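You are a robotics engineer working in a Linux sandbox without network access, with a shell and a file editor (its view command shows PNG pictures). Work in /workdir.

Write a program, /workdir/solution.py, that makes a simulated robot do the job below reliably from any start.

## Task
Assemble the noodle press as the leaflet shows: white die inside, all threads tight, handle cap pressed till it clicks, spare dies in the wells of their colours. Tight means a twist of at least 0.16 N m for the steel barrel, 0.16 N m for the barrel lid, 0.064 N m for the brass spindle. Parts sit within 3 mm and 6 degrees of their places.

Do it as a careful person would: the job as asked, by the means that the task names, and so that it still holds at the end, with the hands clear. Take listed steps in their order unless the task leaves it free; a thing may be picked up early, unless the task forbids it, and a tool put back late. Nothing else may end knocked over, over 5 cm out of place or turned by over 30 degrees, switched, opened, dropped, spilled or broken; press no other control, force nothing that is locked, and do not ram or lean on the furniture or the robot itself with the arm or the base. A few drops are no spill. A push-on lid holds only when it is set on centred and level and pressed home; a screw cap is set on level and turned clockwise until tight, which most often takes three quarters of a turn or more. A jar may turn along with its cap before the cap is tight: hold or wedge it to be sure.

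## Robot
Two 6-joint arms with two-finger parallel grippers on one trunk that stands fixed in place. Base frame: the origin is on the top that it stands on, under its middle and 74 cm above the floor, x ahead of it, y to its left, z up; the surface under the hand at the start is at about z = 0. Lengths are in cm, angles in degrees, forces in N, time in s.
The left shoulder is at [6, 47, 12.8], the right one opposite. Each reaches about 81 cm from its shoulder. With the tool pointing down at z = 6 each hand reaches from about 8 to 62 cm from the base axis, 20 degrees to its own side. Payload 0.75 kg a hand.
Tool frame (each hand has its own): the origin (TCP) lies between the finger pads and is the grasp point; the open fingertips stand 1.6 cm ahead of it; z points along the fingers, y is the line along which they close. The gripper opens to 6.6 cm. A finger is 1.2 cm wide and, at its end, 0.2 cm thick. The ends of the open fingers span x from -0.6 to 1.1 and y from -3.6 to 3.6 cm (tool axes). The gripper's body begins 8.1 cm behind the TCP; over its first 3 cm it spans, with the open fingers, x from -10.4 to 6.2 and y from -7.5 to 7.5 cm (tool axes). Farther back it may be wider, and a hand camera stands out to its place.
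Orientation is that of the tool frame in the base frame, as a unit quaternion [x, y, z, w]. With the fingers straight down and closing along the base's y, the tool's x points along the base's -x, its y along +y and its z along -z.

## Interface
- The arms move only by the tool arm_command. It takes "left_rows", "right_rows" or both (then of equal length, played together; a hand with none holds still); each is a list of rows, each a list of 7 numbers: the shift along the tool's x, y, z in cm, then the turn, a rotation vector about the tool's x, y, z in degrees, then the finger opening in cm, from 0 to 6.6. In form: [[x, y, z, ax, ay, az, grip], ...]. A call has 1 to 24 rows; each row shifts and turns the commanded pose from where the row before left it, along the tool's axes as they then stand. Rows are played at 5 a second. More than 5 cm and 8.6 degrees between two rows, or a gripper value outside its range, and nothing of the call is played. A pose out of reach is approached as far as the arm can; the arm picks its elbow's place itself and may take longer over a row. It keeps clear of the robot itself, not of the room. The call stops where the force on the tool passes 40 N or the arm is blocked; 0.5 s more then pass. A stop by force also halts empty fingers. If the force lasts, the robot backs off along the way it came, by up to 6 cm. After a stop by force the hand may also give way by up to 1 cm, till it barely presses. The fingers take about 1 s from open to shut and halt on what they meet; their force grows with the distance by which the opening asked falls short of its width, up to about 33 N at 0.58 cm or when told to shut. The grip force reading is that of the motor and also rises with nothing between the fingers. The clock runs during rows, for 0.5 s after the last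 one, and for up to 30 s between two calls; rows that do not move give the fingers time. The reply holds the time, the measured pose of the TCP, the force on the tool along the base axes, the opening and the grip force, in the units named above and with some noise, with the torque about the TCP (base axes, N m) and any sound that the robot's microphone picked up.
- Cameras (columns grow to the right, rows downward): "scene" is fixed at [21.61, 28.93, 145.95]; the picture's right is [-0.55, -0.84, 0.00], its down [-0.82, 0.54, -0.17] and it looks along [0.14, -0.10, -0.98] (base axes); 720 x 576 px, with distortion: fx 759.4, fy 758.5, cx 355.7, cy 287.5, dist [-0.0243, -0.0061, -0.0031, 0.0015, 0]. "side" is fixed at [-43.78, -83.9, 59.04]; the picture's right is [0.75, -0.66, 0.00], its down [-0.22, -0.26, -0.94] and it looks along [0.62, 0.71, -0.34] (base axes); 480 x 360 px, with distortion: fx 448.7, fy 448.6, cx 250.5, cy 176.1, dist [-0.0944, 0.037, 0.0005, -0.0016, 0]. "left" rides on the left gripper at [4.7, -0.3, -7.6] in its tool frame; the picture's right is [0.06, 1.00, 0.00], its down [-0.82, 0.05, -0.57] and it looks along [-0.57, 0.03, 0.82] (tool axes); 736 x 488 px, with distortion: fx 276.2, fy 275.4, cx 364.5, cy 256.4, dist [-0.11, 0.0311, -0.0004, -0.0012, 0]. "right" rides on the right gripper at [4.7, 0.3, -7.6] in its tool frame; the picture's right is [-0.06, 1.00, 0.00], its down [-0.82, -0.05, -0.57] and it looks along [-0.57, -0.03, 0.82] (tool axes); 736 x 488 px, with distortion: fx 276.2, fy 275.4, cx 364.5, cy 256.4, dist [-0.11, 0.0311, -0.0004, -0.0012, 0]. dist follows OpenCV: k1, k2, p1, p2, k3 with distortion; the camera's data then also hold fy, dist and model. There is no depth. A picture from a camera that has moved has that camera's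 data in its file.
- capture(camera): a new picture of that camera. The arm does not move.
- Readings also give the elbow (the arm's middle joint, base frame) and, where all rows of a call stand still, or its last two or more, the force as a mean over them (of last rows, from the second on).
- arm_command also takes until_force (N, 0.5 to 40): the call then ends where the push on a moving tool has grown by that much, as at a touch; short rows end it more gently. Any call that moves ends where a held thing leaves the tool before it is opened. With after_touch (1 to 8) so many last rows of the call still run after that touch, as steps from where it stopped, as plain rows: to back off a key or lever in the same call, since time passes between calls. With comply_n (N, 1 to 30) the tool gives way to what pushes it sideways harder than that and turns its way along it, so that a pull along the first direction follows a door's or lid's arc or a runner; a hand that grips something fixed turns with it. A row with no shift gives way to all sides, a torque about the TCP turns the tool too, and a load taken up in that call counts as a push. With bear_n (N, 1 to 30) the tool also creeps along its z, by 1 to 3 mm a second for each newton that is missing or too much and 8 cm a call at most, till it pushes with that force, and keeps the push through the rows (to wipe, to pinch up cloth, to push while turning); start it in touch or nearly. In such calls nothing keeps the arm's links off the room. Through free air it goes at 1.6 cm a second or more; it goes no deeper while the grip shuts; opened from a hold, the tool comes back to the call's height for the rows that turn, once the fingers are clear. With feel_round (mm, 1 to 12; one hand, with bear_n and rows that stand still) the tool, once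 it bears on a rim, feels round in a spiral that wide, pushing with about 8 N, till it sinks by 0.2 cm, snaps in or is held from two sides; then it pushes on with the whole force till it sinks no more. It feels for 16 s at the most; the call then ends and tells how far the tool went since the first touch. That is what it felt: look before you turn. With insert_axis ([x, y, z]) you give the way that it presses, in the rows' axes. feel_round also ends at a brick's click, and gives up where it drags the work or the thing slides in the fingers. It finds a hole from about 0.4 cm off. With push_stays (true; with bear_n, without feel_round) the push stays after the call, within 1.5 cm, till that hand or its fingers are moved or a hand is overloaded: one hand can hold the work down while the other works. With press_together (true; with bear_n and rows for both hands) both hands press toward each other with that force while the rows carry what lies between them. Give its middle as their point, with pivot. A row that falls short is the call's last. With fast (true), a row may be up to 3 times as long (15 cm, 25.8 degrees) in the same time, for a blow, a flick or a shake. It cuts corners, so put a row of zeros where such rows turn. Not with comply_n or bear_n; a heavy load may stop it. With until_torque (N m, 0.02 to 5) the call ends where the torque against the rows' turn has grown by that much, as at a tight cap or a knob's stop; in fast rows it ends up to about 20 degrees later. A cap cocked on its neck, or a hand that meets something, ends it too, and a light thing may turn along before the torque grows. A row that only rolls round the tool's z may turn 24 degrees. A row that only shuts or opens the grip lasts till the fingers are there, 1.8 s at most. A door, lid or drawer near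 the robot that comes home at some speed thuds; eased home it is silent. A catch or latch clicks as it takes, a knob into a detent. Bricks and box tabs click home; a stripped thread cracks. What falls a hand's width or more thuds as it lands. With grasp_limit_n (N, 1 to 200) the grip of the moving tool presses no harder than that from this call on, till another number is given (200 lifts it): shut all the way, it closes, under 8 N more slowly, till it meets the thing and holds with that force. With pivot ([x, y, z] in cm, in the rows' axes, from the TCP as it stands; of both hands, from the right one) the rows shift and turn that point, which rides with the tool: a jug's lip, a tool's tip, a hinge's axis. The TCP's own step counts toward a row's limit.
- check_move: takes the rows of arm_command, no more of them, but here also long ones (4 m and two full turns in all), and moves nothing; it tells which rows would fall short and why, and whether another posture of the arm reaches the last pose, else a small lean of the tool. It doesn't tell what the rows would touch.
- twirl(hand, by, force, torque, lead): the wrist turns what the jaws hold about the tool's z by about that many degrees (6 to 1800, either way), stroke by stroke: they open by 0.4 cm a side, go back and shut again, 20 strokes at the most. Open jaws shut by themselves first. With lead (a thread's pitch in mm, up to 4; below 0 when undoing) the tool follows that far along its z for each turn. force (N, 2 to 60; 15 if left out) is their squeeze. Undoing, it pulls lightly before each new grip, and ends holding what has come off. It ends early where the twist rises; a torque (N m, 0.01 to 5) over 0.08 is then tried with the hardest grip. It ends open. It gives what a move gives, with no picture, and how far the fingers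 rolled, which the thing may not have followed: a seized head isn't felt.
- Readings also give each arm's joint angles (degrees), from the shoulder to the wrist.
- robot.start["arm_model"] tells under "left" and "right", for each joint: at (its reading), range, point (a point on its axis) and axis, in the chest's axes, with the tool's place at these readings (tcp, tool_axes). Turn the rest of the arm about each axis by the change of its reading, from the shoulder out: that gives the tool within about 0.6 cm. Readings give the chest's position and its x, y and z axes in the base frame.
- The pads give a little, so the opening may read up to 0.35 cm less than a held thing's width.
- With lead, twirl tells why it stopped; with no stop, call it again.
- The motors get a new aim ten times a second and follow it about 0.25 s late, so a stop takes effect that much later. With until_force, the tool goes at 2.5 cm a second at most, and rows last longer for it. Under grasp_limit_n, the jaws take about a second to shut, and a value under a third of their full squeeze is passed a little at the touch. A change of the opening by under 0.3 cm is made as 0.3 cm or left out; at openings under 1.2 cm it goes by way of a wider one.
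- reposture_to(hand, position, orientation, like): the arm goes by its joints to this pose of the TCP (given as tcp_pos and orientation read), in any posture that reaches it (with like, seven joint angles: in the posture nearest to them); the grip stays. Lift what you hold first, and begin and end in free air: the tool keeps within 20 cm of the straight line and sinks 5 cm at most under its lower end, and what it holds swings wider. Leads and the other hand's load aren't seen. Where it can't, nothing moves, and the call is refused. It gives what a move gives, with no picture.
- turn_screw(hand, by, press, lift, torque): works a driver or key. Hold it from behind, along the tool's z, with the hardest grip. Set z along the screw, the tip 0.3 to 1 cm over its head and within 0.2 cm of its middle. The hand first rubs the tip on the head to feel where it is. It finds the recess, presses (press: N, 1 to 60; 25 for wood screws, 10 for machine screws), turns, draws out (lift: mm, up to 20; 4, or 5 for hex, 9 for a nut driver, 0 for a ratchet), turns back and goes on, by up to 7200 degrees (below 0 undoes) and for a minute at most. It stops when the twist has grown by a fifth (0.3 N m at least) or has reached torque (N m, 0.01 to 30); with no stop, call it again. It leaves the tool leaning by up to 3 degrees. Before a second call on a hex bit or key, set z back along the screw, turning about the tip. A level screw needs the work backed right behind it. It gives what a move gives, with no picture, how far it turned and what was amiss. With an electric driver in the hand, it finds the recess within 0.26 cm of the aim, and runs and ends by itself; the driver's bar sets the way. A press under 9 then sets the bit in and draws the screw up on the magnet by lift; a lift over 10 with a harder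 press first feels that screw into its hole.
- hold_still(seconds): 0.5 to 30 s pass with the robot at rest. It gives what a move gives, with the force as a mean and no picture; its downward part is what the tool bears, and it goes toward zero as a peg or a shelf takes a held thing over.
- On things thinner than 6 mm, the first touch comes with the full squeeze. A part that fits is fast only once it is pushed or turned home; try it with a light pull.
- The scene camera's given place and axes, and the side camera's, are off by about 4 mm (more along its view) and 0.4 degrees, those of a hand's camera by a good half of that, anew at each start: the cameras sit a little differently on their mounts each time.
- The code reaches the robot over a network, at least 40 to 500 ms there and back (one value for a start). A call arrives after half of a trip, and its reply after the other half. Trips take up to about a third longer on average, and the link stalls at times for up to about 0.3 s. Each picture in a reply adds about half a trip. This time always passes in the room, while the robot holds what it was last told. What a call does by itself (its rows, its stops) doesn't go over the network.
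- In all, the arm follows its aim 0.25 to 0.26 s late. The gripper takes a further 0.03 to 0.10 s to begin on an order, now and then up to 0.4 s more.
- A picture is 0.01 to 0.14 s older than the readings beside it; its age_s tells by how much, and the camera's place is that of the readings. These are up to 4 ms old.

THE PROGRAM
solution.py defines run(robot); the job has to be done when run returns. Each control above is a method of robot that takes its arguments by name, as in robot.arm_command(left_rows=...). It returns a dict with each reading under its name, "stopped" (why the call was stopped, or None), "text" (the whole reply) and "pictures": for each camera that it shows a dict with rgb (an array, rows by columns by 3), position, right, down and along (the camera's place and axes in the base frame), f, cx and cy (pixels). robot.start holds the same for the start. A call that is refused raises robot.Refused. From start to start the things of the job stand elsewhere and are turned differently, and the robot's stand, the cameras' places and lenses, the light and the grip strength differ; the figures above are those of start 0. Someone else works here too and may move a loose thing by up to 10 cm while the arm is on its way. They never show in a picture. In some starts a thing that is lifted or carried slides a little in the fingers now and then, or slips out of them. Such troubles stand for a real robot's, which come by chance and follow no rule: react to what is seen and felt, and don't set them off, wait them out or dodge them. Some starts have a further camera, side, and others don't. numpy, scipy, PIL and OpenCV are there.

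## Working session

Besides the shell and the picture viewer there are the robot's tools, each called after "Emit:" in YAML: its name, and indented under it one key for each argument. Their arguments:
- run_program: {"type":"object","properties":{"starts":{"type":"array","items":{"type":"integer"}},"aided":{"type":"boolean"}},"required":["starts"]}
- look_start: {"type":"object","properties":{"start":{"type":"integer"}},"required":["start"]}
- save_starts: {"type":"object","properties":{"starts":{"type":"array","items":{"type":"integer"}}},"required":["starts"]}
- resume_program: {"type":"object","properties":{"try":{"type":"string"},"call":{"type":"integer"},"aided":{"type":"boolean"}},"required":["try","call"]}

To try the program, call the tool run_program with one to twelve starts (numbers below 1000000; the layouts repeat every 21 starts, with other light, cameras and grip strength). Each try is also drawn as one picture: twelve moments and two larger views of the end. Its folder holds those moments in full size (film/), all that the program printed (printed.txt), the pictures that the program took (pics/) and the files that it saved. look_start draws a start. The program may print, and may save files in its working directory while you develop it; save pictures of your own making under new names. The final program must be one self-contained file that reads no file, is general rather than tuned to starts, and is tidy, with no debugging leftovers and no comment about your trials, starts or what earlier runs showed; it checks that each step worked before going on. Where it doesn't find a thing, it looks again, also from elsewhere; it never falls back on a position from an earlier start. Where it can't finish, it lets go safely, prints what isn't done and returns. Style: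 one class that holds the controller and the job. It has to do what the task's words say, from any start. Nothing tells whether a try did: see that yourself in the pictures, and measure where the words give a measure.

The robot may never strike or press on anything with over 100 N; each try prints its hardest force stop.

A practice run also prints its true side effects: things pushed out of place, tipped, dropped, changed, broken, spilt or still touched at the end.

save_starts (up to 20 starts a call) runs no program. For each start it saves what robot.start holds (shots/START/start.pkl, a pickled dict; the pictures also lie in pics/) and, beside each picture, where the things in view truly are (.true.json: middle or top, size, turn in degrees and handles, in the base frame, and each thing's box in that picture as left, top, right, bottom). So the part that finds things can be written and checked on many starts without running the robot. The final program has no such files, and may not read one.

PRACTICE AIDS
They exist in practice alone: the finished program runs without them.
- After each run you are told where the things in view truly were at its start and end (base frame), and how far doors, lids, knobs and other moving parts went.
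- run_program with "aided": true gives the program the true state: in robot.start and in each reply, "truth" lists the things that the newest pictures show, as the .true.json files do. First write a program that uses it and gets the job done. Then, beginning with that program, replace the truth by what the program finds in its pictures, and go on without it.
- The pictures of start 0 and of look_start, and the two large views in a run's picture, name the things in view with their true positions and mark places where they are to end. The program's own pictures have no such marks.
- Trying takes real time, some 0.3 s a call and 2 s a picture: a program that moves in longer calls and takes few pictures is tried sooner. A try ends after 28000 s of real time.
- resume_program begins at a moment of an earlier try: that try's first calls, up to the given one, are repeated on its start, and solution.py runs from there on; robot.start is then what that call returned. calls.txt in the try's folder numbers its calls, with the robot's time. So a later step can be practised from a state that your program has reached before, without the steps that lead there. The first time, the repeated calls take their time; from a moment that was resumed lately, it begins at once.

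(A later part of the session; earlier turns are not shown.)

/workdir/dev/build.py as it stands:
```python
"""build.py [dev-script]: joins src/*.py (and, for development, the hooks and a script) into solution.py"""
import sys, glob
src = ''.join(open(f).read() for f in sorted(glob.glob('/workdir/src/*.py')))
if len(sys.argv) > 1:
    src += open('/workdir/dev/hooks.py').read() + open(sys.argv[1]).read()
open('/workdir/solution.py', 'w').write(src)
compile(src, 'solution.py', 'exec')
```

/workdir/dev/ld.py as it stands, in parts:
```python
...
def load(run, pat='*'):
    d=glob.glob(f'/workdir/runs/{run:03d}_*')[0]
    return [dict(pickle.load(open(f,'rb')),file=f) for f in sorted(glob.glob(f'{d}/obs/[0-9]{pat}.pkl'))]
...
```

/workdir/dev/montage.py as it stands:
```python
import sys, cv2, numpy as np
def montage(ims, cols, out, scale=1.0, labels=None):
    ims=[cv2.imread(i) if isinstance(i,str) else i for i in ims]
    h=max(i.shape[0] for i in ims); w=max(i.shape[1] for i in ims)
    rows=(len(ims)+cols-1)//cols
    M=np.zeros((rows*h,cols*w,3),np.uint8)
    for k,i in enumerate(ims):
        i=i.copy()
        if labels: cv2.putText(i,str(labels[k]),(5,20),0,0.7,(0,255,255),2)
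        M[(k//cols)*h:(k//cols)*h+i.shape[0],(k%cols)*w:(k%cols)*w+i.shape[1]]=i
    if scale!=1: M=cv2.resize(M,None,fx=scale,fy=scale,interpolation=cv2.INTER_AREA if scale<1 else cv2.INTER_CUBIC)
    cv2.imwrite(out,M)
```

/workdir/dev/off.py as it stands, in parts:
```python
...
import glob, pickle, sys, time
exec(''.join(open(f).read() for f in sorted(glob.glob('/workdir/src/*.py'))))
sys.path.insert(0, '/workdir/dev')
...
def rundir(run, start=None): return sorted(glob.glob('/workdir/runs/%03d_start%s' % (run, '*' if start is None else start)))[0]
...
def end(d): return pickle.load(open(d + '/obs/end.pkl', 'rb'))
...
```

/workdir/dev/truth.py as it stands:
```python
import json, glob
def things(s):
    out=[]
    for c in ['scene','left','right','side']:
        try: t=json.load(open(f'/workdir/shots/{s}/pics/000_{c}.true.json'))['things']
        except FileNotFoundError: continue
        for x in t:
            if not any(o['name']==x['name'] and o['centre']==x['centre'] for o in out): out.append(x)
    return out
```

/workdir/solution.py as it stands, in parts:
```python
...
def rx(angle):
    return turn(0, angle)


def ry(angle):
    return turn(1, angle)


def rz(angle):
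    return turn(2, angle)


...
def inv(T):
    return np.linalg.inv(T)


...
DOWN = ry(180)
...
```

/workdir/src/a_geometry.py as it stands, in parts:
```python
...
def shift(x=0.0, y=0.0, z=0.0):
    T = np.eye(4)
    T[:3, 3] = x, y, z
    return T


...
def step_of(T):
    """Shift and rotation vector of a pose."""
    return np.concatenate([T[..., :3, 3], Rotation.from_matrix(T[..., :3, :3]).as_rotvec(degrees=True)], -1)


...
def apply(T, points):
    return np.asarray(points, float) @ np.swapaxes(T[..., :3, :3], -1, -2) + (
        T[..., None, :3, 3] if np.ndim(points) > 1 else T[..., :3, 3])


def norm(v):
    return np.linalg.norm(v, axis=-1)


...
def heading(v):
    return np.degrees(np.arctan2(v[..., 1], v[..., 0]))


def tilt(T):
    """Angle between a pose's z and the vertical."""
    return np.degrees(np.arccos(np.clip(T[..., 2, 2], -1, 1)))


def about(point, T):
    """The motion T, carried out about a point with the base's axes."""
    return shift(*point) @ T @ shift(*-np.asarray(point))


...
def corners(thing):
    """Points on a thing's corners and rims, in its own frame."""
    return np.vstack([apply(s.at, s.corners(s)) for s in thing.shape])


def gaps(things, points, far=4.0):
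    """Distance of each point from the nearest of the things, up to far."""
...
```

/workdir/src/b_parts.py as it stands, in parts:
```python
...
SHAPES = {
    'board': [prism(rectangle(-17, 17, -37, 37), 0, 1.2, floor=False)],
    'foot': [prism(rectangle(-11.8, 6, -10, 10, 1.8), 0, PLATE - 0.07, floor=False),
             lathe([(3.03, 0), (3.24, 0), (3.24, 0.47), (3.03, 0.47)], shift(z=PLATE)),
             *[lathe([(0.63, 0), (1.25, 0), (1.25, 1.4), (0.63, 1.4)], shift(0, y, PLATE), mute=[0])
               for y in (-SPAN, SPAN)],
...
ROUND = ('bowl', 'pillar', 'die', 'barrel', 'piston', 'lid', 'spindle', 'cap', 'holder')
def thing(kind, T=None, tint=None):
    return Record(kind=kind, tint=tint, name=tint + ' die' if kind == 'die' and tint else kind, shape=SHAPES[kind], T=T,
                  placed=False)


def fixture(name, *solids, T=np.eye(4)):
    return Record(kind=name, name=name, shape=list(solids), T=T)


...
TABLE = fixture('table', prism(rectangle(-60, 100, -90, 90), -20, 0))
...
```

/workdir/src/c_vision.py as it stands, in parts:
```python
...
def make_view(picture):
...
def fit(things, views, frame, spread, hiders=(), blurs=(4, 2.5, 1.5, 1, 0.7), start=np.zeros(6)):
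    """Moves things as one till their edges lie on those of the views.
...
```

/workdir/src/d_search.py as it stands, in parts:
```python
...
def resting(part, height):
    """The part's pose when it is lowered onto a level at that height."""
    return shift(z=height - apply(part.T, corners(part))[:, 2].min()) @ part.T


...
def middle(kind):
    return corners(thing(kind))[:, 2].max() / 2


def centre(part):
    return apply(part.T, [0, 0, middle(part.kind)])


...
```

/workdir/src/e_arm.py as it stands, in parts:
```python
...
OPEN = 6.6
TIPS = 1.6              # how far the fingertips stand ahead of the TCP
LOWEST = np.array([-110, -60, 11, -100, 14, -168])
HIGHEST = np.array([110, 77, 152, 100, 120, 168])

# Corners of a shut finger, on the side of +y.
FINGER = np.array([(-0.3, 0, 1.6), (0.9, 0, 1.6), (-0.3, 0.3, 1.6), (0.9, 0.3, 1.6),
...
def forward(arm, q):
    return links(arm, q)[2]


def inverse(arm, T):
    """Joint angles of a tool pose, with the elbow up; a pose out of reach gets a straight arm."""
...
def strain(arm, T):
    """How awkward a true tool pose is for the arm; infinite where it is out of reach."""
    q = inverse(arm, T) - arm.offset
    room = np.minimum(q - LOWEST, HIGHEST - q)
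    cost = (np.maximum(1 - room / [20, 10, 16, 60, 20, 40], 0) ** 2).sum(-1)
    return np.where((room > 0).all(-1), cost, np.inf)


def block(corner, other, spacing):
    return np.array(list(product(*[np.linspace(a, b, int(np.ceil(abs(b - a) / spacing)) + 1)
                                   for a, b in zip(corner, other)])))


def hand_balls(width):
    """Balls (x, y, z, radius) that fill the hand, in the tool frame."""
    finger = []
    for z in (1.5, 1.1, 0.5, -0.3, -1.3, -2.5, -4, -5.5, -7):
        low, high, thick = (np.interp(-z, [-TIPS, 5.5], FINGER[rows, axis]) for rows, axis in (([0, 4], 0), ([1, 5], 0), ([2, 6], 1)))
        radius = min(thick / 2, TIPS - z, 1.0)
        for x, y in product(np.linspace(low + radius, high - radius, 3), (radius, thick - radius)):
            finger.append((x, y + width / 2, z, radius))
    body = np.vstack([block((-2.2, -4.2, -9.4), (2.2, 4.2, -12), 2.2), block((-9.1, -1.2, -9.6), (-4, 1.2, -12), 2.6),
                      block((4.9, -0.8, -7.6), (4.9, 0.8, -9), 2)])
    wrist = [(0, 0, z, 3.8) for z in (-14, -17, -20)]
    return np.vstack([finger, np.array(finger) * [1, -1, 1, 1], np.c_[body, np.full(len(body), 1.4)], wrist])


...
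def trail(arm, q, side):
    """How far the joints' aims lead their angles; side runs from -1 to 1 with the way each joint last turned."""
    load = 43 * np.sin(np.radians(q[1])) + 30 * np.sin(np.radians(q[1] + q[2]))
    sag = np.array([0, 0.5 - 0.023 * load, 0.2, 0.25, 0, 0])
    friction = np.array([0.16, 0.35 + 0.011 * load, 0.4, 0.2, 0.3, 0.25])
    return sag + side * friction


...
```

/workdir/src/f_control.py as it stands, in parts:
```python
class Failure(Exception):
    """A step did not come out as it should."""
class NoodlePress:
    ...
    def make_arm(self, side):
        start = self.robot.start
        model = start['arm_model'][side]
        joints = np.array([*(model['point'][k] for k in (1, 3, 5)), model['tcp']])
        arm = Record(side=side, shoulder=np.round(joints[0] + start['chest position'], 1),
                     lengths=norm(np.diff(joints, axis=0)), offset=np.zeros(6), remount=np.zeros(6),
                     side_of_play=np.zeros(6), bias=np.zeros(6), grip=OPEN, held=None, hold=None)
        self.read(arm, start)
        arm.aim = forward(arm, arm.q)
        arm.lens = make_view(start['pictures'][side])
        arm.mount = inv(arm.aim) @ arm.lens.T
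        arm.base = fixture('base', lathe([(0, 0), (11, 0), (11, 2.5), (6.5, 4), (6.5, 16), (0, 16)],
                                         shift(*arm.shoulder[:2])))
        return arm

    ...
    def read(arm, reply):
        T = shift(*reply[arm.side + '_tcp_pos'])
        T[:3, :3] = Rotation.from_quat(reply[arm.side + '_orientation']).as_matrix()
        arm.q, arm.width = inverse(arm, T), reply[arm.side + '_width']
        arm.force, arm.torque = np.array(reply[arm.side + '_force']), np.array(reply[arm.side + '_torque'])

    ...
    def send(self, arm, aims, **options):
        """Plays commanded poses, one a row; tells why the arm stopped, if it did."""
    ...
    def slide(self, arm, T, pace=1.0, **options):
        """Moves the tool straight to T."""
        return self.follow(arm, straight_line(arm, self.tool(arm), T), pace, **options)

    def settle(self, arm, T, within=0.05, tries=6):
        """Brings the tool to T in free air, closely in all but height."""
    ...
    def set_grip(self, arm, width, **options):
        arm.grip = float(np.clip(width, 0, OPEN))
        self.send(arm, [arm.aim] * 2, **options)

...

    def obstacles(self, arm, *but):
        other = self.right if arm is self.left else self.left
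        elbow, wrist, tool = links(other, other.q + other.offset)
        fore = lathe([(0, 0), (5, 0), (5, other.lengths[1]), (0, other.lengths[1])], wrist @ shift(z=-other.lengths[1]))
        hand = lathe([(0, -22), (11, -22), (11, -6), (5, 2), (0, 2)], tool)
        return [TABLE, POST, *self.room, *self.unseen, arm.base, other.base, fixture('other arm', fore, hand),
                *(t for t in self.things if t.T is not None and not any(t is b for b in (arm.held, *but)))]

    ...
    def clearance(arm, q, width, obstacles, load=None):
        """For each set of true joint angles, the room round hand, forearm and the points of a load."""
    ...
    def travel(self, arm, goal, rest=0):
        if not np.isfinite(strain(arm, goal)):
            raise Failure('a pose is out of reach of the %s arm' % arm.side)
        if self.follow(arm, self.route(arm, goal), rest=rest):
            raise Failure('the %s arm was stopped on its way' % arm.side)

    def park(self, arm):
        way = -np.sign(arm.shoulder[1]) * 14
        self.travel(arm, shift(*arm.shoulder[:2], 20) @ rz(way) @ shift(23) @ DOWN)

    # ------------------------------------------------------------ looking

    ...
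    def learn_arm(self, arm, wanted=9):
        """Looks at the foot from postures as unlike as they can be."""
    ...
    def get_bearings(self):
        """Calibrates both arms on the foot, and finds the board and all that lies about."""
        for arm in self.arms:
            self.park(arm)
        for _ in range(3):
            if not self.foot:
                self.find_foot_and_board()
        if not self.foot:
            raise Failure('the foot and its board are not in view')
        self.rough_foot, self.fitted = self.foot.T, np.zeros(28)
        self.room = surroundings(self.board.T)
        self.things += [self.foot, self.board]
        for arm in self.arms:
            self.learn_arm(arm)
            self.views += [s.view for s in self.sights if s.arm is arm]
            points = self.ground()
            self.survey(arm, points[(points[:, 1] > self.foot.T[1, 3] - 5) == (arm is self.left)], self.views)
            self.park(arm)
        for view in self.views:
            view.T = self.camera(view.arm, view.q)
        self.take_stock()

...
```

View /workdir/start0/pics/000_scene.png

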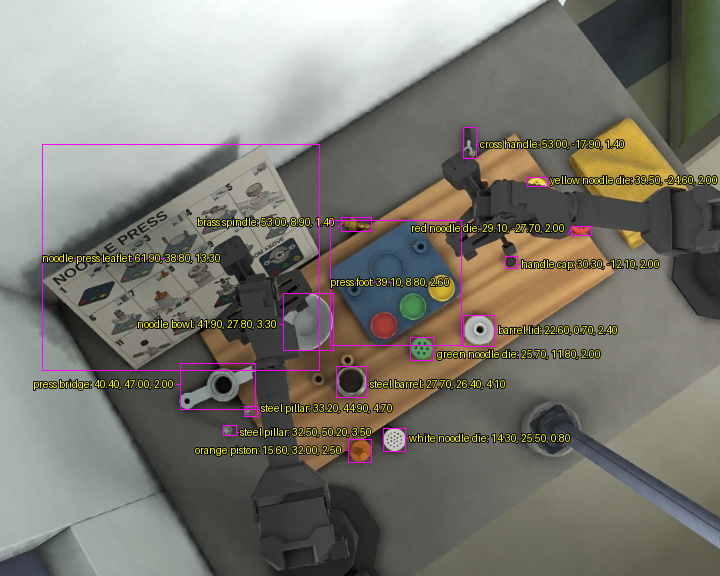

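View /workdir/start0/pics/000_side.png

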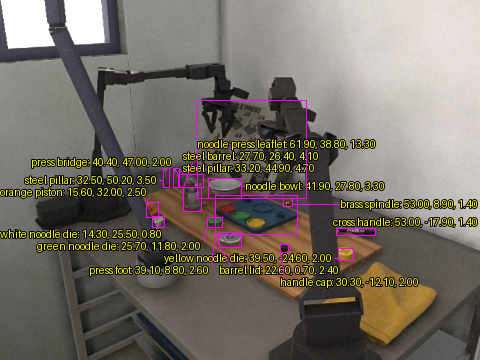

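```bash
cd /workdir && ls -t out | head -80; python3 - <<'E'
import sys; sys.path.insert(0,'dev')
from truth import things
for x in things(0): print(x)
E
```

```text
a.txt
b.txt
m.png
cal.pkl
foot3.pkl
foot2.pkl
foot.pkl
m2.png
m3.png
m1.png
m0.png
{'name': 'noodle bowl', 'centre': [41.9, 27.8, 3.3], 'size': [11.0, 10.7, 4.1], 'yaw': 162.0, 'tilt': 0, 'foot_top_z': [1.2, 5.3], 'box': [283, 293, 333, 350]}
{'name': 'steel pillar', 'centre': [33.2, 44.9, 4.7], 'size': [1.8, 1.8, 6.9], 'yaw': 77.0, 'tilt': 0, 'foot_top_z': [1.2, 8.1], 'box': [244, 406, 257, 416]}
{'name': 'steel pillar', 'centre': [32.5, 50.2, 3.5], 'size': [1.8, 1.8, 6.9], 'yaw': 60.0, 'tilt': 0, 'foot_top_z': [0.0, 6.9], 'box': [223, 425, 236, 435]}
{'name': 'press bridge', 'centre': [40.4, 47.0, 2.0], 'size': [18.2, 6.2, 1.8], 'yaw': -100.0, 'tilt': 7, 'foot_top_z': [-0.1, 4.0], 'box': [180, 363, 255, 409]}
{'name': 'white noodle die', 'centre': [14.3, 25.5, 0.8], 'size': [4.2, 4.2, 1.6], 'yaw': -96.0, 'tilt': 0, 'foot_top_z': [0.0, 1.6], 'box': [383, 428, 405, 451]}
{'name': 'red noodle die', 'centre': [29.1, -27.7, 2.0], 'size': [4.2, 4.2, 1.6], 'yaw': -178.0, 'tilt': 0, 'foot_top_z': [1.2, 2.8], 'box': [571, 226, 591, 235]}
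{'name': 'green noodle die', 'centre': [25.7, 11.8, 2.0], 'size': [4.2, 4.2, 1.6], 'yaw': 112.0, 'tilt': 0, 'foot_top_z': [1.2, 2.8], 'box': [410, 337, 433, 360]}
{'name': 'yellow noodle die', 'centre': [39.5, -24.6, 2.0], 'size': [4.2, 4.2, 1.6], 'yaw': -168.0, 'tilt': 0, 'foot_top_z': [1.2, 2.8], 'box': [527, 177, 547, 186]}
{'name': 'orange piston', 'centre': [15.6, 32.0, 2.5], 'size': [4.2, 4.2, 3.8], 'yaw': 9.0, 'tilt': 22, 'foot_top_z': [-0.2, 5.1], 'box': [348, 439, 371, 462]}
{'name': 'cross handle', 'centre': [53.0, -17.9, 1.4], 'size': [11.6, 2.7, 1.2], 'yaw': -34.0, 'tilt': 45, 'foot_top_z': [-0.8, 3.6], 'box': [463, 127, 476, 158]}
{'name': 'steel barrel', 'centre': [27.7, 26.4, 4.1], 'size': [5.9, 5.9, 5.8], 'yaw': -93.0, 'tilt': 0, 'foot_top_z': [1.2, 7.0], 'box': [336, 366, 366, 397]}
{'name': 'barrel lid', 'centre': [22.6, 0.7, 2.4], 'size': [5.9, 5.9, 2.3], 'yaw': -26.0, 'tilt': 0, 'foot_top_z': [1.2, 3.5], 'box': [463, 315, 494, 346]}
{'name': 'brass spindle', 'centre': [53.0, 8.9, 1.4], 'size': [2.6, 2.6, 5.8], 'yaw': -8.0, 'tilt': 100, 'foot_top_z': [-0.6, 3.5], 'box': [341, 217, 371, 231]}
{'name': 'handle cap', 'centre': [30.3, -12.1, 2.0], 'size': [2.0, 2.0, 1.5], 'yaw': 123.0, 'tilt': 0, 'foot_top_z': [1.2, 2.7], 'box': [505, 256, 517, 268]}
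{'name': 'noodle press leaflet', 'centre': [61.9, 38.8, 13.3], 'size': [42.0, 19.3, 26.5], 'yaw': -90.0, 'tilt': 0, 'foot_top_z': [0.0, 26.5], 'box': [42, 144, 319, 370]}
{'name': 'press foot', 'centre': [39.1, 8.8, 2.6], 'size': [20.0, 17.8, 2.7], 'yaw': -90.0, 'tilt': 0, 'foot_top_z': [1.2, 3.9], 'box': [330, 220, 461, 345]}
```

```bash
cd /workdir && ls runs/004_start0/pics | head -30; ls runs/003_start0/pics; cat dev/rect.py; cat runs/009_start0/calls.txt | head -20
```

```text
000_left.json
000_left.png
000_right.json
000_right.png
000_scene.json
000_scene.png
000_side.json
000_side.png
003_right.json
003_right.png
005_right.json
005_right.png
008_right.json
008_right.png
010_right.json
010_right.png
012_right.json
012_right.png
015_right.json
015_right.png
017_right.json
017_right.png
019_right.json
019_right.png
022_right.json
022_right.png
024_right.json
024_right.png
026_right.json
026_right.png
000_left.json
000_left.png
000_right.json
000_right.png
000_scene.json
000_scene.png
000_side.json
000_side.png
003_left.json
003_left.png
006_left.json
006_left.png
008_left.json
008_left.png
010_left.json
010_left.png
012_left.json
012_left.png
015_left.json
015_left.png
017_scene.json
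017_scene.png
import numpy as np, cv2
def project(pic, P):
    R=np.array([pic['right'],pic['down'],pic['along']]); X=(P-pic['position'])@R.T
    x,y=X[...,0]/X[...,2],X[...,1]/X[...,2]; k1,k2,p1,p2,k3=pic['dist']; r2=x*x+y*y; g=1+k1*r2+k2*r2*r2+k3*r2**3
    return np.stack([pic['f']*(x*g+2*p1*x*y+p2*(r2+2*x*x))+pic['cx'], pic['fy']*(y*g+p1*(r2+2*y*y)+2*p2*x*y)+pic['cy']],-1)
def rect(pic,x0,x1,y0,y1,z,res):
    xs=np.arange(x1,x0,-1/res); ys=np.arange(y1,y0,-1/res)
    X,Y=np.meshgrid(xs,ys,indexing='ij'); uv=project(pic,np.stack([X,Y,np.full_like(X,z)],-1)).astype(np.float32)
    return cv2.remap(np.ascontiguousarray(pic['rgb'][:,:,::-1]),uv[...,0],uv[...,1],cv2.INTER_CUBIC)
1 2.2 s arm_command
2 6.2 s arm_command
3 6.2 s capture
4 10.5 s arm_command
5 10.5 s capture
6 14.0 s arm_command
7 14.1 s capture
8 19.8 s arm_command
9 23.6 s arm_command
10 23.6 s capture
11 27.6 s arm_command
12 27.7 s capture
13 30.3 s arm_command
14 30.3 s capture
15 36.0 s arm_command
16 37.3 s arm_command
17 37.4 s capture
18 42.2 s arm_command
19 42.2 s capture
20 48.0 s arm_command
```

```bash
cd /workdir && python3 - <<'E'
import sys; sys.path.insert(0,'dev')
from off import *
import json
# rectify leaflet from best hand pictures
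best=[]
for f in sorted(glob.glob('runs/003_start0/pics/*_left.png')):
    p=json.load(open(f[:-4]+'.json')); p['rgb']=cv2.imread(f)[:,:,::-1]; v=make_view(p)
    print(f, v.T[:3,3])
ims=[cv2.imread(f) for f in sorted(glob.glob('runs/003_start0/pics/*_left.png'))[1:]]
cv2.imwrite('out/m.png', np.vstack([np.hstack(ims[i:i+2]) for i in (0,2,4)]))
E
```

```text
runs/003_start0/pics/000_left.png [38.3  31.57 30.17]
runs/003_start0/pics/003_left.png [38.39 47.6  20.89]
runs/003_start0/pics/006_left.png [42.9  47.82 28.28]
runs/003_start0/pics/008_left.png [38.49 37.99 20.98]
runs/003_start0/pics/010_left.png [42.82 37.97 28.25]
runs/003_start0/pics/012_left.png [38.39 27.93 21.87]
runs/003_start0/pics/015_left.png [42.82 28.01 28.39]
```

View /workdir/out/m.png

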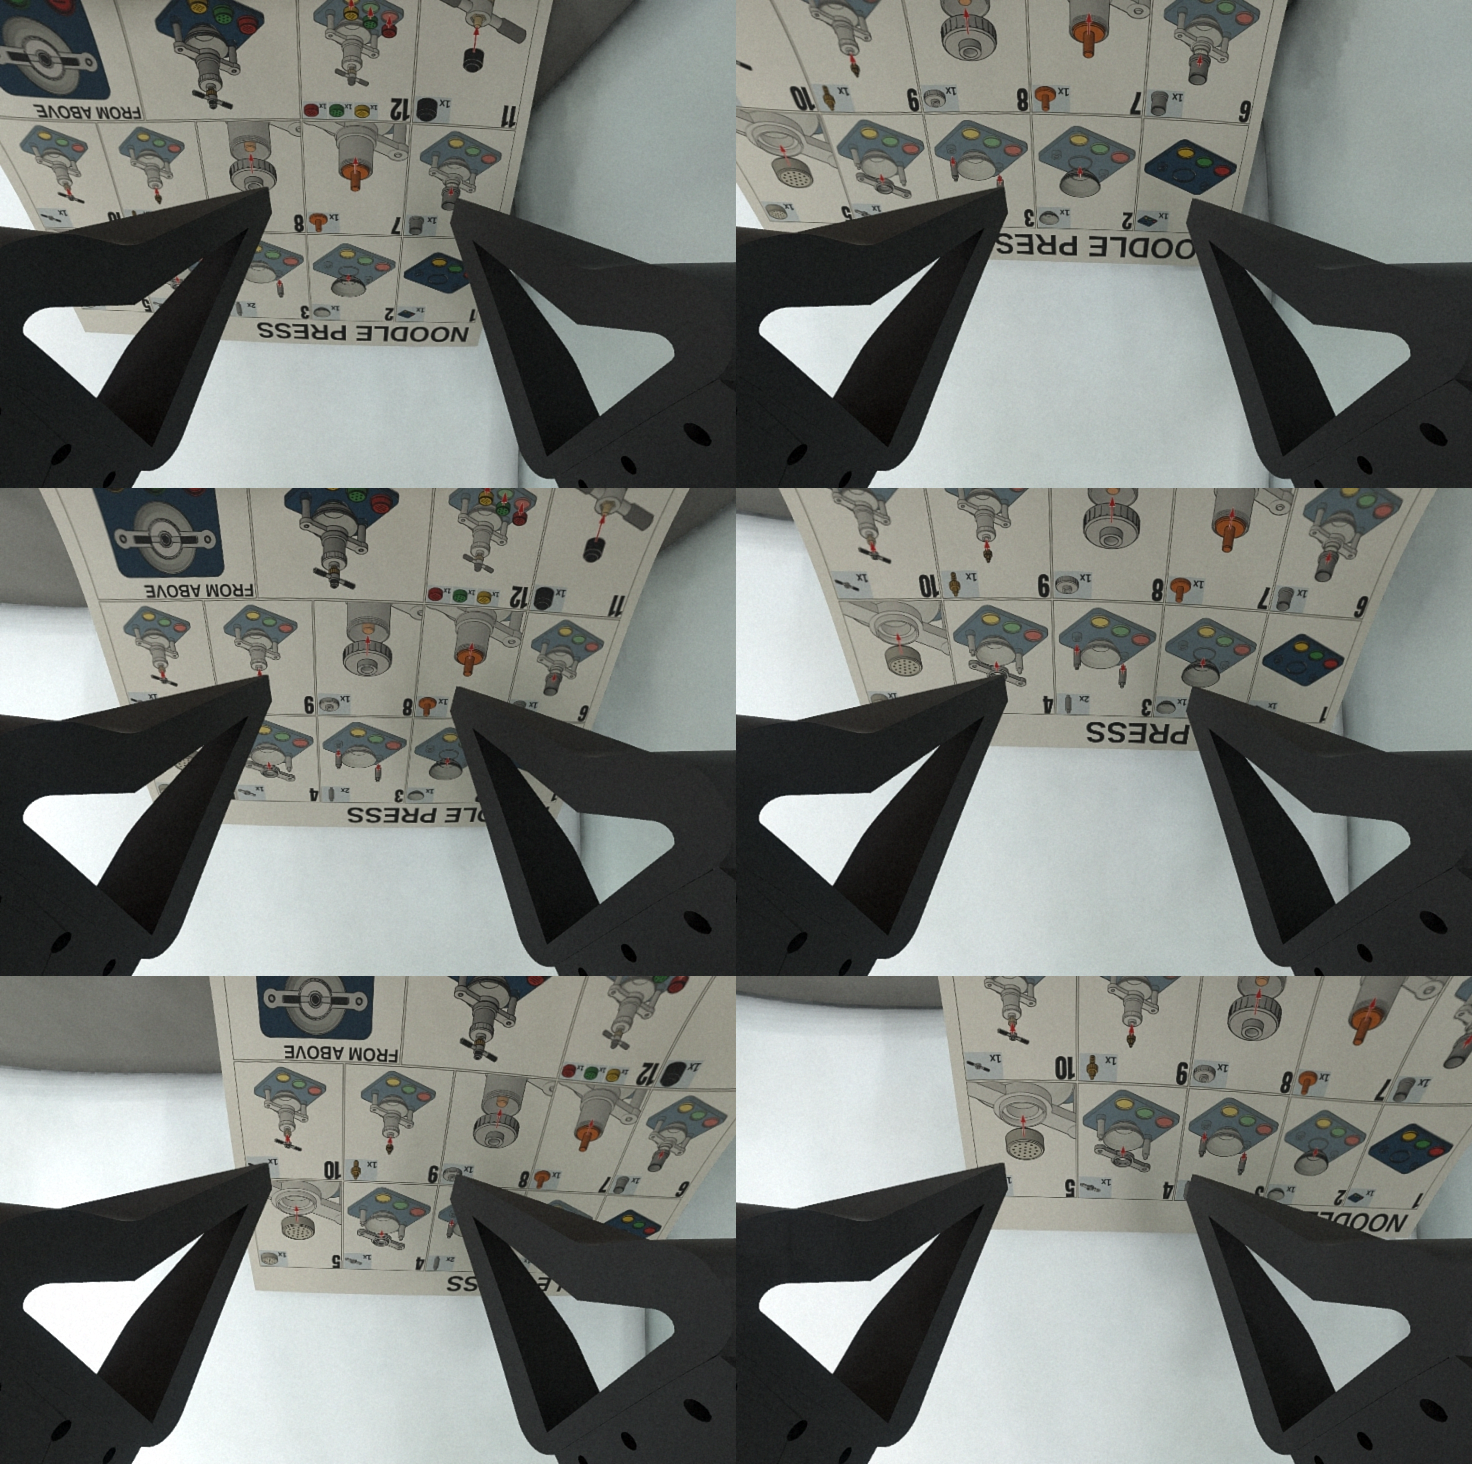

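```bash
cd /workdir && python3 - <<'E'
import sys; sys.path.insert(0,'dev')
from off import *
for s in (0,7):
    E=end(rundir(9,s))
    for side in ('left','right'):
        M=[m for m in E['moves'] if m['side']==side]
        print(s,side,len(M)); 
        for m in M[::4]: print('  ',m['call'],m['bias'],m['q']-m['goal'])
S=pickle.load(open('shots/0/start.pkl','rb'))
print(S['arm_model']['left']['range'], S.keys())
E
python3 - <<'E'
import sys; sys.path.insert(0,'/workdir/dev')
from truth import things
for s in (9,4,10,13,20):
    print(s,'; '.join('%s %s t%d'%(x['name'].replace('noodle ','').replace('steel ',''),x['centre'][:2],x['tilt']) for x in things(s) if 'leaf' not in x['name']))
E
```

```text
0 left 23
   1 [ 0.11 -0.18 -0.18  0.02  0.18 -0.01] [-0.13  0.23  0.22 -0.03 -0.23  0.01]
   10 [-0.12 -0.36  0.22 -0.52 -0.25  0.11] [ 0.39  0.14 -0.04 -0.4  -0.25  0.  ]
   20 [ 0.24  0.09 -0.32 -1.3  -0.37  0.8 ] [-0.47  0.3   0.11  0.78  0.17 -1.01]
   29 [ 0.26  0.42 -0.56 -0.8   0.06  0.54] [ 0.22 -0.29 -0.16 -0.15  0.31 -0.06]
   37 [-0.59  0.39 -0.62  0.86 -0.18 -1.07] [ 0.06 -0.51  0.31 -0.76  0.02  0.84]
   45 [ 0.05  0.7  -0.67 -0.29  0.27  0.12] [-0.17 -0.16  0.16  0.1  -0.11  0.08]
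0 right 19
   2 [ 0.64 -0.04 -0.31 -0.94  0.27  0.84] [-0.8   0.05  0.39  1.17 -0.34 -1.05]
   54 [ 0.06  0.45 -0.27 -0.46 -0.27  0.08] [-0.02 -0.23  0.16  0.23 -0.02  0.14]
   64 [ 0.21  0.07  0.51 -0.45 -0.34 -0.2 ] [-0.14 -1.02  2.37 -0.04 -1.13 -0.83]
   72 [ 0.43  0.23 -0.   -1.19 -0.15  0.44] [-0.23 -0.14  0.66  0.38 -0.16 -0.25]
   80 [-0.03  0.76 -0.22 -0.29 -0.09 -0.12] [-0.1  -0.04 -0.18  0.11 -0.05  0.1 ]
7 left 22
   1 [-0.87 -0.08 -0.2   0.3   0.03 -1.01] [ 1.09  0.1   0.25 -0.38 -0.04  1.26]
   9 [ 0.01 -0.59  1.41 -0.73 -0.67 -0.37] [ 0.06  0.77 -1.85  0.31  0.55  0.57]
   18 [ 0.06  0.3  -0.41  0.14  0.05 -0.51] [-0.19 -0.52  0.35  0.29  0.09 -0.2 ]
   27 [-0.16  0.16 -0.04  0.01 -0.14 -0.24] [ 0.44  0.14 -0.54 -0.45  0.48  0.42]
   35 [-0.38 -0.14 -0.06  0.32 -0.34 -0.37] [ 0.24 -0.28  0.21  0.07 -0.    0.35]
   44 [-0.77  0.05 -0.51  0.45 -0.34 -0.69] [ 1.15  0.16  0.8  -0.75  0.2   0.88]
7 right 19
   2 [ 0.38  0.21 -0.15 -0.56 -0.09  0.25] [-0.47 -0.27  0.19  0.7   0.11 -0.32]
   53 [ 0.04  0.02 -0.27 -0.62 -0.28  0.58] [ 0.06 -0.13  0.2   0.28  0.11 -0.68]
   62 [-0.12  0.1  -0.65  0.1  -0.01 -0.09] [ 0.27  1.33 -0.8  -0.43  0.72  0.12]
   70 [ 0.4   0.31 -0.67 -0.86  0.41  0.36] [ 0.14  0.02  0.25 -0.51 -0.91  0.39]
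   79 [-0.47  0.5  -0.56 -0.07  0.33 -0.56] [ 0.57 -0.21 -0.28  0.14  0.09  0.05]
[[-175.0, 175.0], [-104.0, 70.0], [0.0, 0.0], [2.0, 178.0], [-175.0, 175.0], [-105.0, 126.0], [-175.0, 175.0]] dict_keys(['stopped', 'text', 'time', 'left_tcp_pos', 'left_orientation', 'left_force', 'left_torque', 'left_width', 'left_gripper_force', 'left_joint angles', 'left_elbow', 'right_tcp_pos', 'right_orientation', 'right_force', 'right_torque', 'right_width', 'right_gripper_force', 'right_joint angles', 'right_elbow', 'chest position', 'chest axes', 'pictures', 'arm_model'])
9 bowl [40.6, 27.3] t0; pillar [31.5, 24.8] t0; pillar [48.5, 40.6] t0; press bridge [36.7, 44.1] t0; white die [16.8, 36.2] t32; red die [23.0, 10.3] t0; green die [30.6, -15.8] t0; yellow die [49.8, -7.0] t0; orange piston [25.9, 31.3] t0; cross handle [26.3, -23.0] t0; barrel [19.5, 23.0] t0; barrel lid [22.5, 2.7] t0; brass spindle [34.5, -5.2] t90; handle cap [36.6, -24.0] t0; pastry board [34.5, 8.8] t0; press foot [39.1, 8.8] t0
4 bowl [43.5, 28.3] t0; pillar [31.5, 24.8] t0; pillar [36.2, 46.9] t0; press bridge [40.5, 40.8] t0; white die [16.1, 35.8] t23; red die [37.0, -24.2] t0; green die [36.7, -5.9] t0; yellow die [27.5, -7.2] t0; orange piston [14.8, 23.4] t0; cross handle [29.1, -25.2] t0; barrel [27.8, 33.2] t0; barrel lid [18.6, -6.0] t0; brass spindle [45.3, -19.6] t90; handle cap [42.2, -29.5] t0; press foot [39.1, 8.8] t0; pastry board [34.5, 8.8] t0
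10 bowl [43.5, 28.3] t0; pillar [33.8, 22.5] t0; pillar [43.7, 49.7] t0; press bridge [40.5, 40.8] t0; white die [16.6, 31.0] t28; red die [22.6, 9.1] t0; green die [36.1, -11.4] t0; yellow die [26.5, -16.6] t0; orange piston [23.9, 25.5] t0; cross handle [25.5, -23.3] t0; barrel [23.5, 48.3] t15; barrel lid [49.0, -9.2] t0; brass spindle [46.7, -23.0] t90; handle cap [26.9, 1.7] t0; press foot [39.1, 8.8] t0; pastry board [34.5, 8.8] t0
13 bowl [43.5, 28.3] t0; pillar [31.5, 24.8] t0; pillar [43.7, 48.5] t0; press bridge [36.6, 40.3] t0; white die [21.0, 45.7] t0; red die [45.6, -22.6] t0; green die [22.4, 8.4] t0; yellow die [28.9, -23.5] t0; orange piston [15.1, 30.1] t18; cross handle [32.8, -15.5] t0; barrel [16.0, 21.5] t21; barrel lid [48.9, -7.6] t0; brass spindle [34.0, -5.2] t90; handle cap [25.9, 2.9] t0; pastry board [34.5, 8.8] t0; press foot [39.1, 8.8] t0
20 bowl [43.5, 28.3] t0; pillar [27.5, 50.2] t0; pillar [37.4, 46.3] t0; press bridge [40.5, 40.8] t0; white die [16.0, 33.5] t22; red die [31.6, -28.1] t0; green die [22.4, -1.3] t0; yellow die [23.2, 7.7] t0; orange piston [21.3, 42.0] t0; cross handle [45.3, -28.3] t12; barrel [14.4, 23.2] t0; barrel lid [46.8, -11.9] t0; brass spindle [50.6, -22.5] t90; handle cap [36.7, -22.2] t0; press foot [39.1, 8.8] t0; pastry board [34.5, 8.8] t0
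```

```bash
cd /workdir && git init -q 2>/dev/null; printf 'runs\nshots\nout\nstart*\n__pycache__\n' > .gitignore; git add -A >/dev/null 2>&1; git -c user.name=x -c user.email=x@x commit -qm "context 2" ; mv src/f_control.py src/g_control.py
cat > src/f_grips.py <<'E'


# ---------------------------------------------------------------- grips

def grips(site, width, reach, leans, cost=0.0, aside=0.25):
    """Ways to close the fingers along the y of a site on a part, with their tips reach beyond it."""
    return [Record(T=site @ ry(lean) @ DOWN @ shift(-aside, 0, reach - TIPS), width=width, cost=cost + (lean / 60) ** 2)
            for lean in leans]


def leans(most, step=15):
    return np.arange(-most, most + 1, step)


GRIPS = {
    'bowl': [g for a in (0, 180) for g in grips(shift(0, 5.0, 3.3) @ rx(-18) @ rz(a), 0.4, 0.7, leans(30))],
    'pillar': [*grips(shift(z=4.9), 1.8, 1.1, leans(30)), *grips(shift(z=4.7), 1.8, 0.4, leans(90), 0.2)],
    'bridge': [g for a in range(-90, 90, 30) for g in grips(shift(z=1.5) @ rz(90 + a), 4.9, 0.35, [0], abs(a) / 100)
               + grips(shift(z=1.62) @ rz(90 + a), 4.9, 0.3, [-15, 15], 0.3 + abs(a) / 100)],
    'die': [*grips(shift(z=1.3), 4.2, 0.42, [0]), *grips(shift(z=1.35), 4.2, 0.25, leans(30), 0.1),
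            *grips(shift(z=1), 4.2, 0.3, leans(45), 0.3)],
    'barrel': grips(shift(z=4.3), 4.82, 1.3, leans(45)),
    'piston': grips(shift(z=3.3), 1.4, 0.5, leans(30)) + grips(shift(z=2.8), 1.4, 0.6, leans(45), 0.3),
    'lid': [*grips(shift(z=0.7), 5.78, 0.5, [0]), *grips(shift(z=0.85), 5.78, 0.25, leans(45), 0.1),
            *grips(shift(z=2), 2.39, 0.36, [0], 0.6), *grips(shift(z=2.1), 2.39, 0.3, [-15, 15], 0.7)],
    'spindle': grips(shift(z=3.25), 2.56, 0.5, leans(90, 10)),
    'handle': [*grips(shift(z=0.65), 2.5, 0.5, [0]), *grips(shift(z=0.8), 2.5, 0.3, leans(30), 0.1)],
    'cap': [*grips(shift(z=0.75), 2, 0.55, [0]), *grips(shift(z=0.85), 2, 0.3, leans(45), 0.1)],
}


def symmetries(kind):
    """The turns that leave a part as it was."""
    turns = rz(np.arange(0, 360, 15 if kind in ROUND else 180))
    if kind in ('pillar', 'handle'):
        return np.vstack([turns, turns @ about((0, 0, middle(kind)), rx(180))])
    return turns


def eased(arm, T):
    """The tool pose T, leaning about its fingertips as little as brings it well within reach."""
    tips = apply(T, [0, 0, TIPS])
    outward = rz(heading(tips - arm.shoulder))
    for lean in range(0, 40, 2):
        leaned = about(tips, outward @ ry(-lean) @ inv(outward)) @ T
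        if inverse(arm, leaned)[2] - arm.offset[2] > LOWEST[2] + 6:
            return leaned
    return T
E
cat > src/h_job.py <<'E'

    # ------------------------------------------------------------ planning

    def other(self, arm):
        return self.right if arm is self.left else self.left

    def offers(self, arm, part, T, above=0.0, also=()):
        """For each grip on a part at the pose T, the least cost and the pose of the part that gives it."""
        poses = T @ symmetries(part.kind)
        obstacles = [*self.obstacles(arm, part, other_arm=False), *also]
        costs, chosen = [], []
        for grip in GRIPS[part.kind]:
            tools = poses @ grip.T
            cost = strain(arm, tools) + strain(arm, shift(z=above) @ tools) + (tilt(tools @ DOWN) / 60) ** 2
            tried = [k for k in np.argsort(cost) if cost[k] < 4 and tools[k, 2, 2] < 0.1]
            room = np.full(len(cost), -1.0)
            if tried:
                q = inverse(arm, np.vstack([tools[tried], tools[tried] @ shift(z=-3)]))
                room[tried] = self.clearance(arm, q, opening(grip), obstacles).reshape(2, -1).min(0)
            cost = np.where(room > 0.03, cost + 0.6 * np.maximum(1 - room / 0.6, 0) ** 2, np.inf)
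            costs.append(cost.min() + grip.cost / 2)
            chosen.append(poses[cost.argmin()])
        return np.array(costs), chosen

    def direct(self, part, start, goal, above, arms):
        """The cheapest way for one of the arms to carry a part from start to goal in one grip."""
        best = Record(cost=np.inf)
        for arm in arms:
            places, ends = self.offers(arm, part, goal, above)
            if np.isfinite(places).any():
                picks, starts = self.offers(arm, part, start)
                k = (picks + places).argmin()
                if picks[k] + places[k] < best.cost:
                    best = Record(cost=picks[k] + places[k], arm=arm, grip=GRIPS[part.kind][k], start=starts[k], goal=ends[k])
        return best

    def free_spots(self, part):
        """Level places with room for a part, and how much room each has."""
        radius = norm((corners(part) - [0, 0, middle(part.kind)])[:, :2]).max()
        spots = block((8, -26, 0), (50, 42, 0), 2)
        inside = -np.max(np.abs(apply(inv(self.board.T), spots)[:, :2]) - [17, 37], 1)
        spots[:, 2] = np.where(inside > 0, 1.2, 0)
        others = [t for t in self.obstacles(self.left, part, self.board, other_arm=False) if t is not TABLE]
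        room = np.min([gaps(others, spots + [0, 0, z], 12) for z in (0.5, 3)], 0) - radius
        good = (room > 1.2) & (np.abs(inside) > radius + 0.5)
        return spots[good], room[good]

    def relay(self, part, goal, above):
        """The cheapest way to set a part down where it can be taken to the goal in one grip."""
        picks = {arm.side: self.offers(arm, part, part.T) for arm in self.arms}
        places = {arm.side: self.offers(arm, part, goal, above)[0] for arm in self.arms}
        best = Record(cost=np.inf)
        spots, room = self.free_spots(part)
        for first, second in product(self.arms, self.arms):
            (pick, starts), place = picks[first.side], places[second.side]
            if pick.min() + place.min() >= best.cost:
                continue
            far = np.max([norm(spots[:, :2] - arm.shoulder[:2]) for arm in (first, second)], 0)
            rank = np.abs(far - 40) / 6 + norm(spots - part.T[:3, 3]) / 60 - np.minimum(room, 5) / 2
            for _ in range(min(6, len(spots))):
                spot = spots[rank.argmin()]
                rank[norm(spots - spot) < 4] += 10
                for R in lies(part.kind):
                    T = shift(*spot[:2]) @ resting(thing(part.kind, R @ shift(z=-middle(part.kind))), spot[2])
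                    drops, ends = self.offers(first, part, T, 1)
                    k = (pick + drops).argmin()
                    if pick[k] + drops[k] + place.min() < best.cost:
                        cost = pick[k] + drops[k] + (self.offers(second, part, T)[0] + place).min()
                        if cost < best.cost:
                            best = Record(cost=cost, arm=first, grip=GRIPS[part.kind][k], start=starts[k], goal=ends[k])
        return best

    # ------------------------------------------------------------ handling

    def use(self, arm):
        if not self.other(arm).parked:
            self.park(self.other(arm))
        arm.parked = False

    def rest_of(self, *but):
        return [t for t in self.things if t.T is not None and not any(t is b for b in but)]

    def refit(self, part, views, spread=(0.5, 0.5, 0.15, 3, 3, 5)):
        """Fits a part, near where it is thought to be, to the views."""
        return fit([part], views, shift(*centre(part)), spread, self.rest_of(part), (7, 4, 2.5, 1.5, 1, 0.7))

    def take(self, plan, part):
        """Grasps a part and lifts it."""
        arm, grip = plan.arm, plan.grip
        self.use(arm)
        part.T, arm.grip = plan.start, opening(grip)
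        self.travel(arm, eased(arm, part.T @ grip.T @ shift(z=-5)), rest=1)
        found = self.refit(part, [self.look(arm)])
        self.note('take', part.name, found.score, found.count, found.step)
        if found.score < 0.35:
            raise Failure('the %s is not where it was' % part.name)
        part.T = found.motion @ part.T
        tool = part.T @ grip.T
        self.move(arm, tool @ shift(z=-2))
        self.settle(arm, tool @ shift(z=-2), 0.1)
        self.move(arm, tool, pace=0.6, free=False)
        self.note('at', step_of(inv(tool) @ self.tool(arm)))
        self.set_grip(arm, 0)
        self.note('width', arm.width, grip.width, step_of(inv(tool) @ self.tool(arm)))
        arm.held, arm.hold = part, inv(self.tool(arm)) @ part.T
        self.move(arm, eased(arm, shift(z=3) @ self.tool(arm)))
        self.note('width', arm.width)

    def move(self, arm, T, **options):
        stop = self.slide(arm, T, rest=1, **options)
        if stop:
            raise Failure('the %s arm was stopped: %s' % (arm.side, stop))

    def sight_load(self, arm, view):
        """Corrects where the load sits in the hand."""
        part = arm.held
        part.T = forward(arm, view.q + arm.offset) @ arm.hold
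        found = fit([part], [view], self.tool(arm) @ shift(z=1), [0.25, 0.1, 0.25, 2, 5, 2], (), (5, 3, 2, 1.2, 0.8, 0.6))
        self.note('load', found.score, found.count, found.step)
        part.T = found.motion @ part.T
        arm.hold = inv(forward(arm, view.q + arm.offset)) @ part.T

    def sight_press(self, arm, view):
        """How the press seems shifted in a view."""
        built = [self.foot, *(p for p in self.parts if p.placed)]
        top = built[-1].T[2, 3]
        found = fit(built, [view], shift(*self.foot.T[:2, 3], top), [0.15, 0.15, 0.15, 0.2, 0.2, 0.3],
                    [arm.held] if arm.held else [], (3, 2, 1.2, 0.8, 0.6))
        self.note('press', found.score, found.count, found.step)
        return found.motion

    def push(self, arm, point, force, rest=2):
        """Bears straight down on a point of the hand or its load; the push stays."""
        q = arm.q + arm.offset
        lever = (apply(forward(arm, q + 0.1 * np.eye(6)), apply(inv(forward(arm, q)), point)) - point)[:, 2] / 0.1
        give = -force * lever / STIFFNESS
        arm.side_of_play = np.where(np.abs(give) > 0.1, np.sign(give), arm.side_of_play)
        aim = arm.q + trail(arm, arm.q, arm.side_of_play) + arm.bias
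        return self.send(arm, [forward(arm, aim + share * give) for share in (0.2, 0.4, 0.6, 0.8, *rest * [1])])

    def lower(self, arm, goal, depth, on_press=True):
        """Brings the load over its goal, corrects by sight and lowers it; tells how much higher it stays."""
        part = arm.held
        self.travel(arm, shift(z=depth + 1.2) @ goal @ inv(arm.hold), rest=1)
        view = self.look(arm)
        self.sight_load(arm, view)
        if on_press:
            goal = self.sight_press(arm, view) @ goal
        tool = goal @ inv(arm.hold)
        self.move(arm, shift(z=depth + 0.4) @ tool, pace=0.5)
        self.settle(arm, shift(z=depth + 0.4) @ tool)
        self.note('over', step_of(inv(goal) @ part.T), arm.force)
        self.look(arm)
        self.move(arm, shift(z=-0.1) @ tool, pace=0.3, free=False)
        self.note('down', step_of(inv(goal) @ part.T), arm.force)
        return goal

    def let_go(self, arm, width, back=5):
        part, arm.held = arm.held, None
        self.set_grip(arm, width)
        self.move(arm, eased(arm, self.tool(arm) @ shift(z=-back)))
E
cat >> src/f_grips.py <<'E'


def opening(grip):
    return min(grip.width + 1.4, OPEN)


def lies(kind):
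    """The ways in which a part may be set down on a level."""
    if kind == 'spindle':
        return rz(np.arange(0, 360, 30)) @ ry(90)
    if kind == 'pillar':
        return np.array([rz(0), *(rz(np.arange(0, 180, 30)) @ ry(90))])
    return rz(np.arange(0, 180, 180 if kind in ROUND else 30))
E
python3 - <<'E'
import re
p='/workdir/src/g_control.py'; s=open(p).read()
s=s.replace('''    def obstacles(self, arm, *but):
        other = self.right if arm is self.left else self.left
''','''    def obstacles(self, arm, *but, other_arm=True):
        other = self.other(arm)
''').replace('''other.base, fixture('other arm', fore, hand),
                *(t for t in self.things if t.T is not None and not any(t is b for b in (arm.held, *but)))]''','''other.base,
                *other_arm * [fixture('other arm', fore, hand)], *self.rest_of(arm.held, *but)]''')
s=s.replace("held=None, hold=None)","held=None, hold=None, parked=False)")
s=s.replace('''@ shift(23) @ DOWN)
''','''@ shift(23) @ DOWN)
        arm.parked = True
''')
s=s.replace('''            self.learn_arm(arm)
''','''            self.use(arm)
            self.learn_arm(arm)
''')
open(p,'w').write(s)
p='/workdir/src/e_arm.py'; s=open(p).read()
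s=s.replace('''HIGHEST = np.array([110, 77, 152, 100, 120, 168])
''','''HIGHEST = np.array([110, 77, 152, 100, 120, 168])
STIFFNESS = np.array([43, 265, 227, 10.4, 37, 10.4]) * 100 * np.radians(1) ** 2     # N cm a degree, for each degree
''')
s=s.replace('''    return np.vstack([finger, np.array(finger) * [1, -1, 1, 1], np.c_[body, np.full(len(body), 1.4)], wrist])''','''    balls = np.vstack([finger, np.array(finger) * [1, -1, 1, 1], np.c_[body, np.full(len(body), 1.4)], wrist])
    balls[:, 3] += np.clip(0.05 * (1 - balls[:, 2]), 0, 0.5)
    return balls''').replace('''def hand_balls(width):
    """Balls (x, y, z, radius) that fill the hand, in the tool frame."""''','''def hand_balls(width):
    """Balls (x, y, z, radius) that fill the hand, in the tool frame, with a margin that grows from the tips back."""''')
open(p,'w').write(s)
E
cat > dev/hooks.py <<'E'


# ======== development hooks (not part of the final program)
import os as _os, pickle as _pickle, time as _time, types as _types, traceback as _tb
np.set_printoptions(linewidth=200, suppress=True, precision=2)
def _plain(a): return Record(**{k: v for k, v in vars(a).items() if k not in ('base', 'held', 'lens')})
class _Out(_pickle.Pickler):
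    def persistent_id(self, o):
        if isinstance(o, _types.FunctionType) and globals().get(o.__name__) is o: return ('f', o.__name__)
        for k, v in SHAPES.items():
            if o is v: return ('s', k)
        if isinstance(o, np.ndarray) and o.ndim == 3 and o.shape[0] > 400 and o.shape[2] == 3: return ('i', cv2.imencode('.jpg', np.clip(o, 0, 255).astype(np.uint8), [cv2.IMWRITE_JPEG_QUALITY, 97])[1].tobytes())
        if isinstance(o, np.ndarray) and o.shape == (488, 736): return ('m', cv2.imencode('.png', o)[1].tobytes())
class _In(_pickle.Unpickler):
    def persistent_load(self, p):
        if p[0] == 'i': return cv2.imdecode(np.frombuffer(p[1], np.uint8), 1).astype(np.float32)
        if p[0] == 'm': return cv2.imdecode(np.frombuffer(p[1], np.uint8), 0)
        return globals()[p[1]] if p[0] == 'f' else SHAPES[p[1]]
class _Counting:
    def __init__(self, robot, d): self._r, self._d, self.start, self.Refused = robot, d, robot.start, getattr(robot, 'Refused', Exception)
    def __getattr__(self, name):
        def f(**kw):
            d = self._d; r = getattr(self._r, name)(**kw); d.ncall += 1; d.now = r.get('time', d.now); d.reply = r
            extra = {k: v for k, v in kw.items() if 'rows' not in k}
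            text = ' '.join(l for l in r['text'].split('\n') if not l.startswith(('left_', 'right_', 'chest', 'time')))
            if name != 'capture' and (r['stopped'] or extra or text.strip() not in ('', 'ok')): d.log(name, extra, r['stopped'], '|', text)
            return r
        return f
class Dev(NoodlePress):
    SKIP = ('robot', 'logf', 'moves', 'reply', 't0')
    def __init__(self, robot, restore=None, log=True):
        self.moves = []; self.nview = 0; self.ncall = 0; self.tag = ''; self.now = 0; self.t0 = _time.time(); self.logf = None
        if log:
            _os.makedirs('obs', exist_ok=True); self.logf = open('log.txt', 'w')
        if restore:
            self.__dict__.update(_In(open(restore, 'rb')).load()); self.robot = robot and _Counting(robot, self)
            if robot:
                for arm in self.arms: self.read(arm, robot.start)
        else: super().__init__(_Counting(robot, self))
    def log(self, *a):
        print('[%d %.0fs]' % (self.ncall, self.now), *['%.2f' % x if isinstance(x, (float, np.floating)) else x for x in a], file=self.logf, flush=True)
    note = log
    def save(self, name, views=False):
        state = {k: v for k, v in vars(self).items() if k not in self.SKIP}
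        if not views: state.update(views=[], sights=[Record(**{**vars(s), 'view': None}) for s in self.sights])
        _Out(open('ck_%s.pkl' % name, 'wb')).dump(state); self.log('CHECKPOINT', name)
    def follow(self, arm, path, *a, **kw):
        stop = super().follow(arm, path, *a, **kw)
        self.moves.append(dict(side=arm.side, call=self.ncall, goal=path[-1] - arm.offset, start=path[0] - arm.offset, q=arm.q, aim=inverse(arm, arm.aim), play=arm.side_of_play.copy(), bias=arm.bias.copy(), stop=stop, kw=kw, force=arm.force, held=arm.held and arm.held.name))
        return stop
    def look(self, arm):
        v = super().look(arm)
        pic = dict(self.reply['pictures'][arm.side]); pic['rgb'] = cv2.imencode('.png', pic['rgb'])[1]
        _pickle.dump(dict(pic=pic, side=arm.side, T=v.T, q=v.q, width=arm.width, tool=self.tool(arm), tag=self.tag, call=self.ncall, held=arm.held and arm.held.name, hold=arm.hold,
                          free=cv2.imencode('.png', v.free)[1], things=[(t.name, t.kind, t.T) for t in self.things], truth=self.reply.get('truth')), open('obs/%03d.pkl' % self.nview, 'wb'))
        if self.tag: self.log('view', self.nview)
        v.number = self.nview; self.nview += 1
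        return v
    def dump(self):
        _pickle.dump(dict(moves=self.moves, arms=[_plain(a) for a in self.arms], foot=self.foot and self.foot.T,
                          sights=[(s.arm.side, s.q, s.weight, s.seen) for s in self.sights]), open('obs/end.pkl', 'wb'))
    def part(self, name, k=0): return [p for p in self.parts if p.name == name][k]
E
cat > dev/x1.py <<'E'
def run(robot):
    d = Dev(robot)
    try:
        d.get_bearings(); d.save('stock', True)
        for p in d.parts: d.log(p.name, p.score, None if p.T is None else step_of(p.T))
    except Exception: d.log(_tb.format_exc()); print('FAILED')
    finally:
        d.dump(); print('real %.0f robot %.0f calls %d' % (_time.time() - d.t0, d.now, d.ncall))
E
sed -i "s#^exec(''.join(open(f).read() for f in sorted(glob.glob('/workdir/src/\*.py'))))#exec(''.join(open(f).read() for f in sorted(glob.glob('/workdir/src/*.py')) + ['/workdir/dev/hooks.py']))#" dev/off.py
cat >> dev/off.py <<'E'
def restored(run, start, name='stock'): return Dev(None, '%s/ck_%s.pkl' % (rundir(run, start), name), log=False)
E
python3 dev/build.py dev/x1.py && head -4 dev/off.py
```

```text
"""offline helpers: the sources plus loading of logged views"""
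import glob, pickle, sys, time
exec(''.join(open(f).read() for f in sorted(glob.glob('/workdir/src/*.py')) + ['/workdir/dev/hooks.py']))
sys.path.insert(0, '/workdir/dev')bash: git: command not found
```

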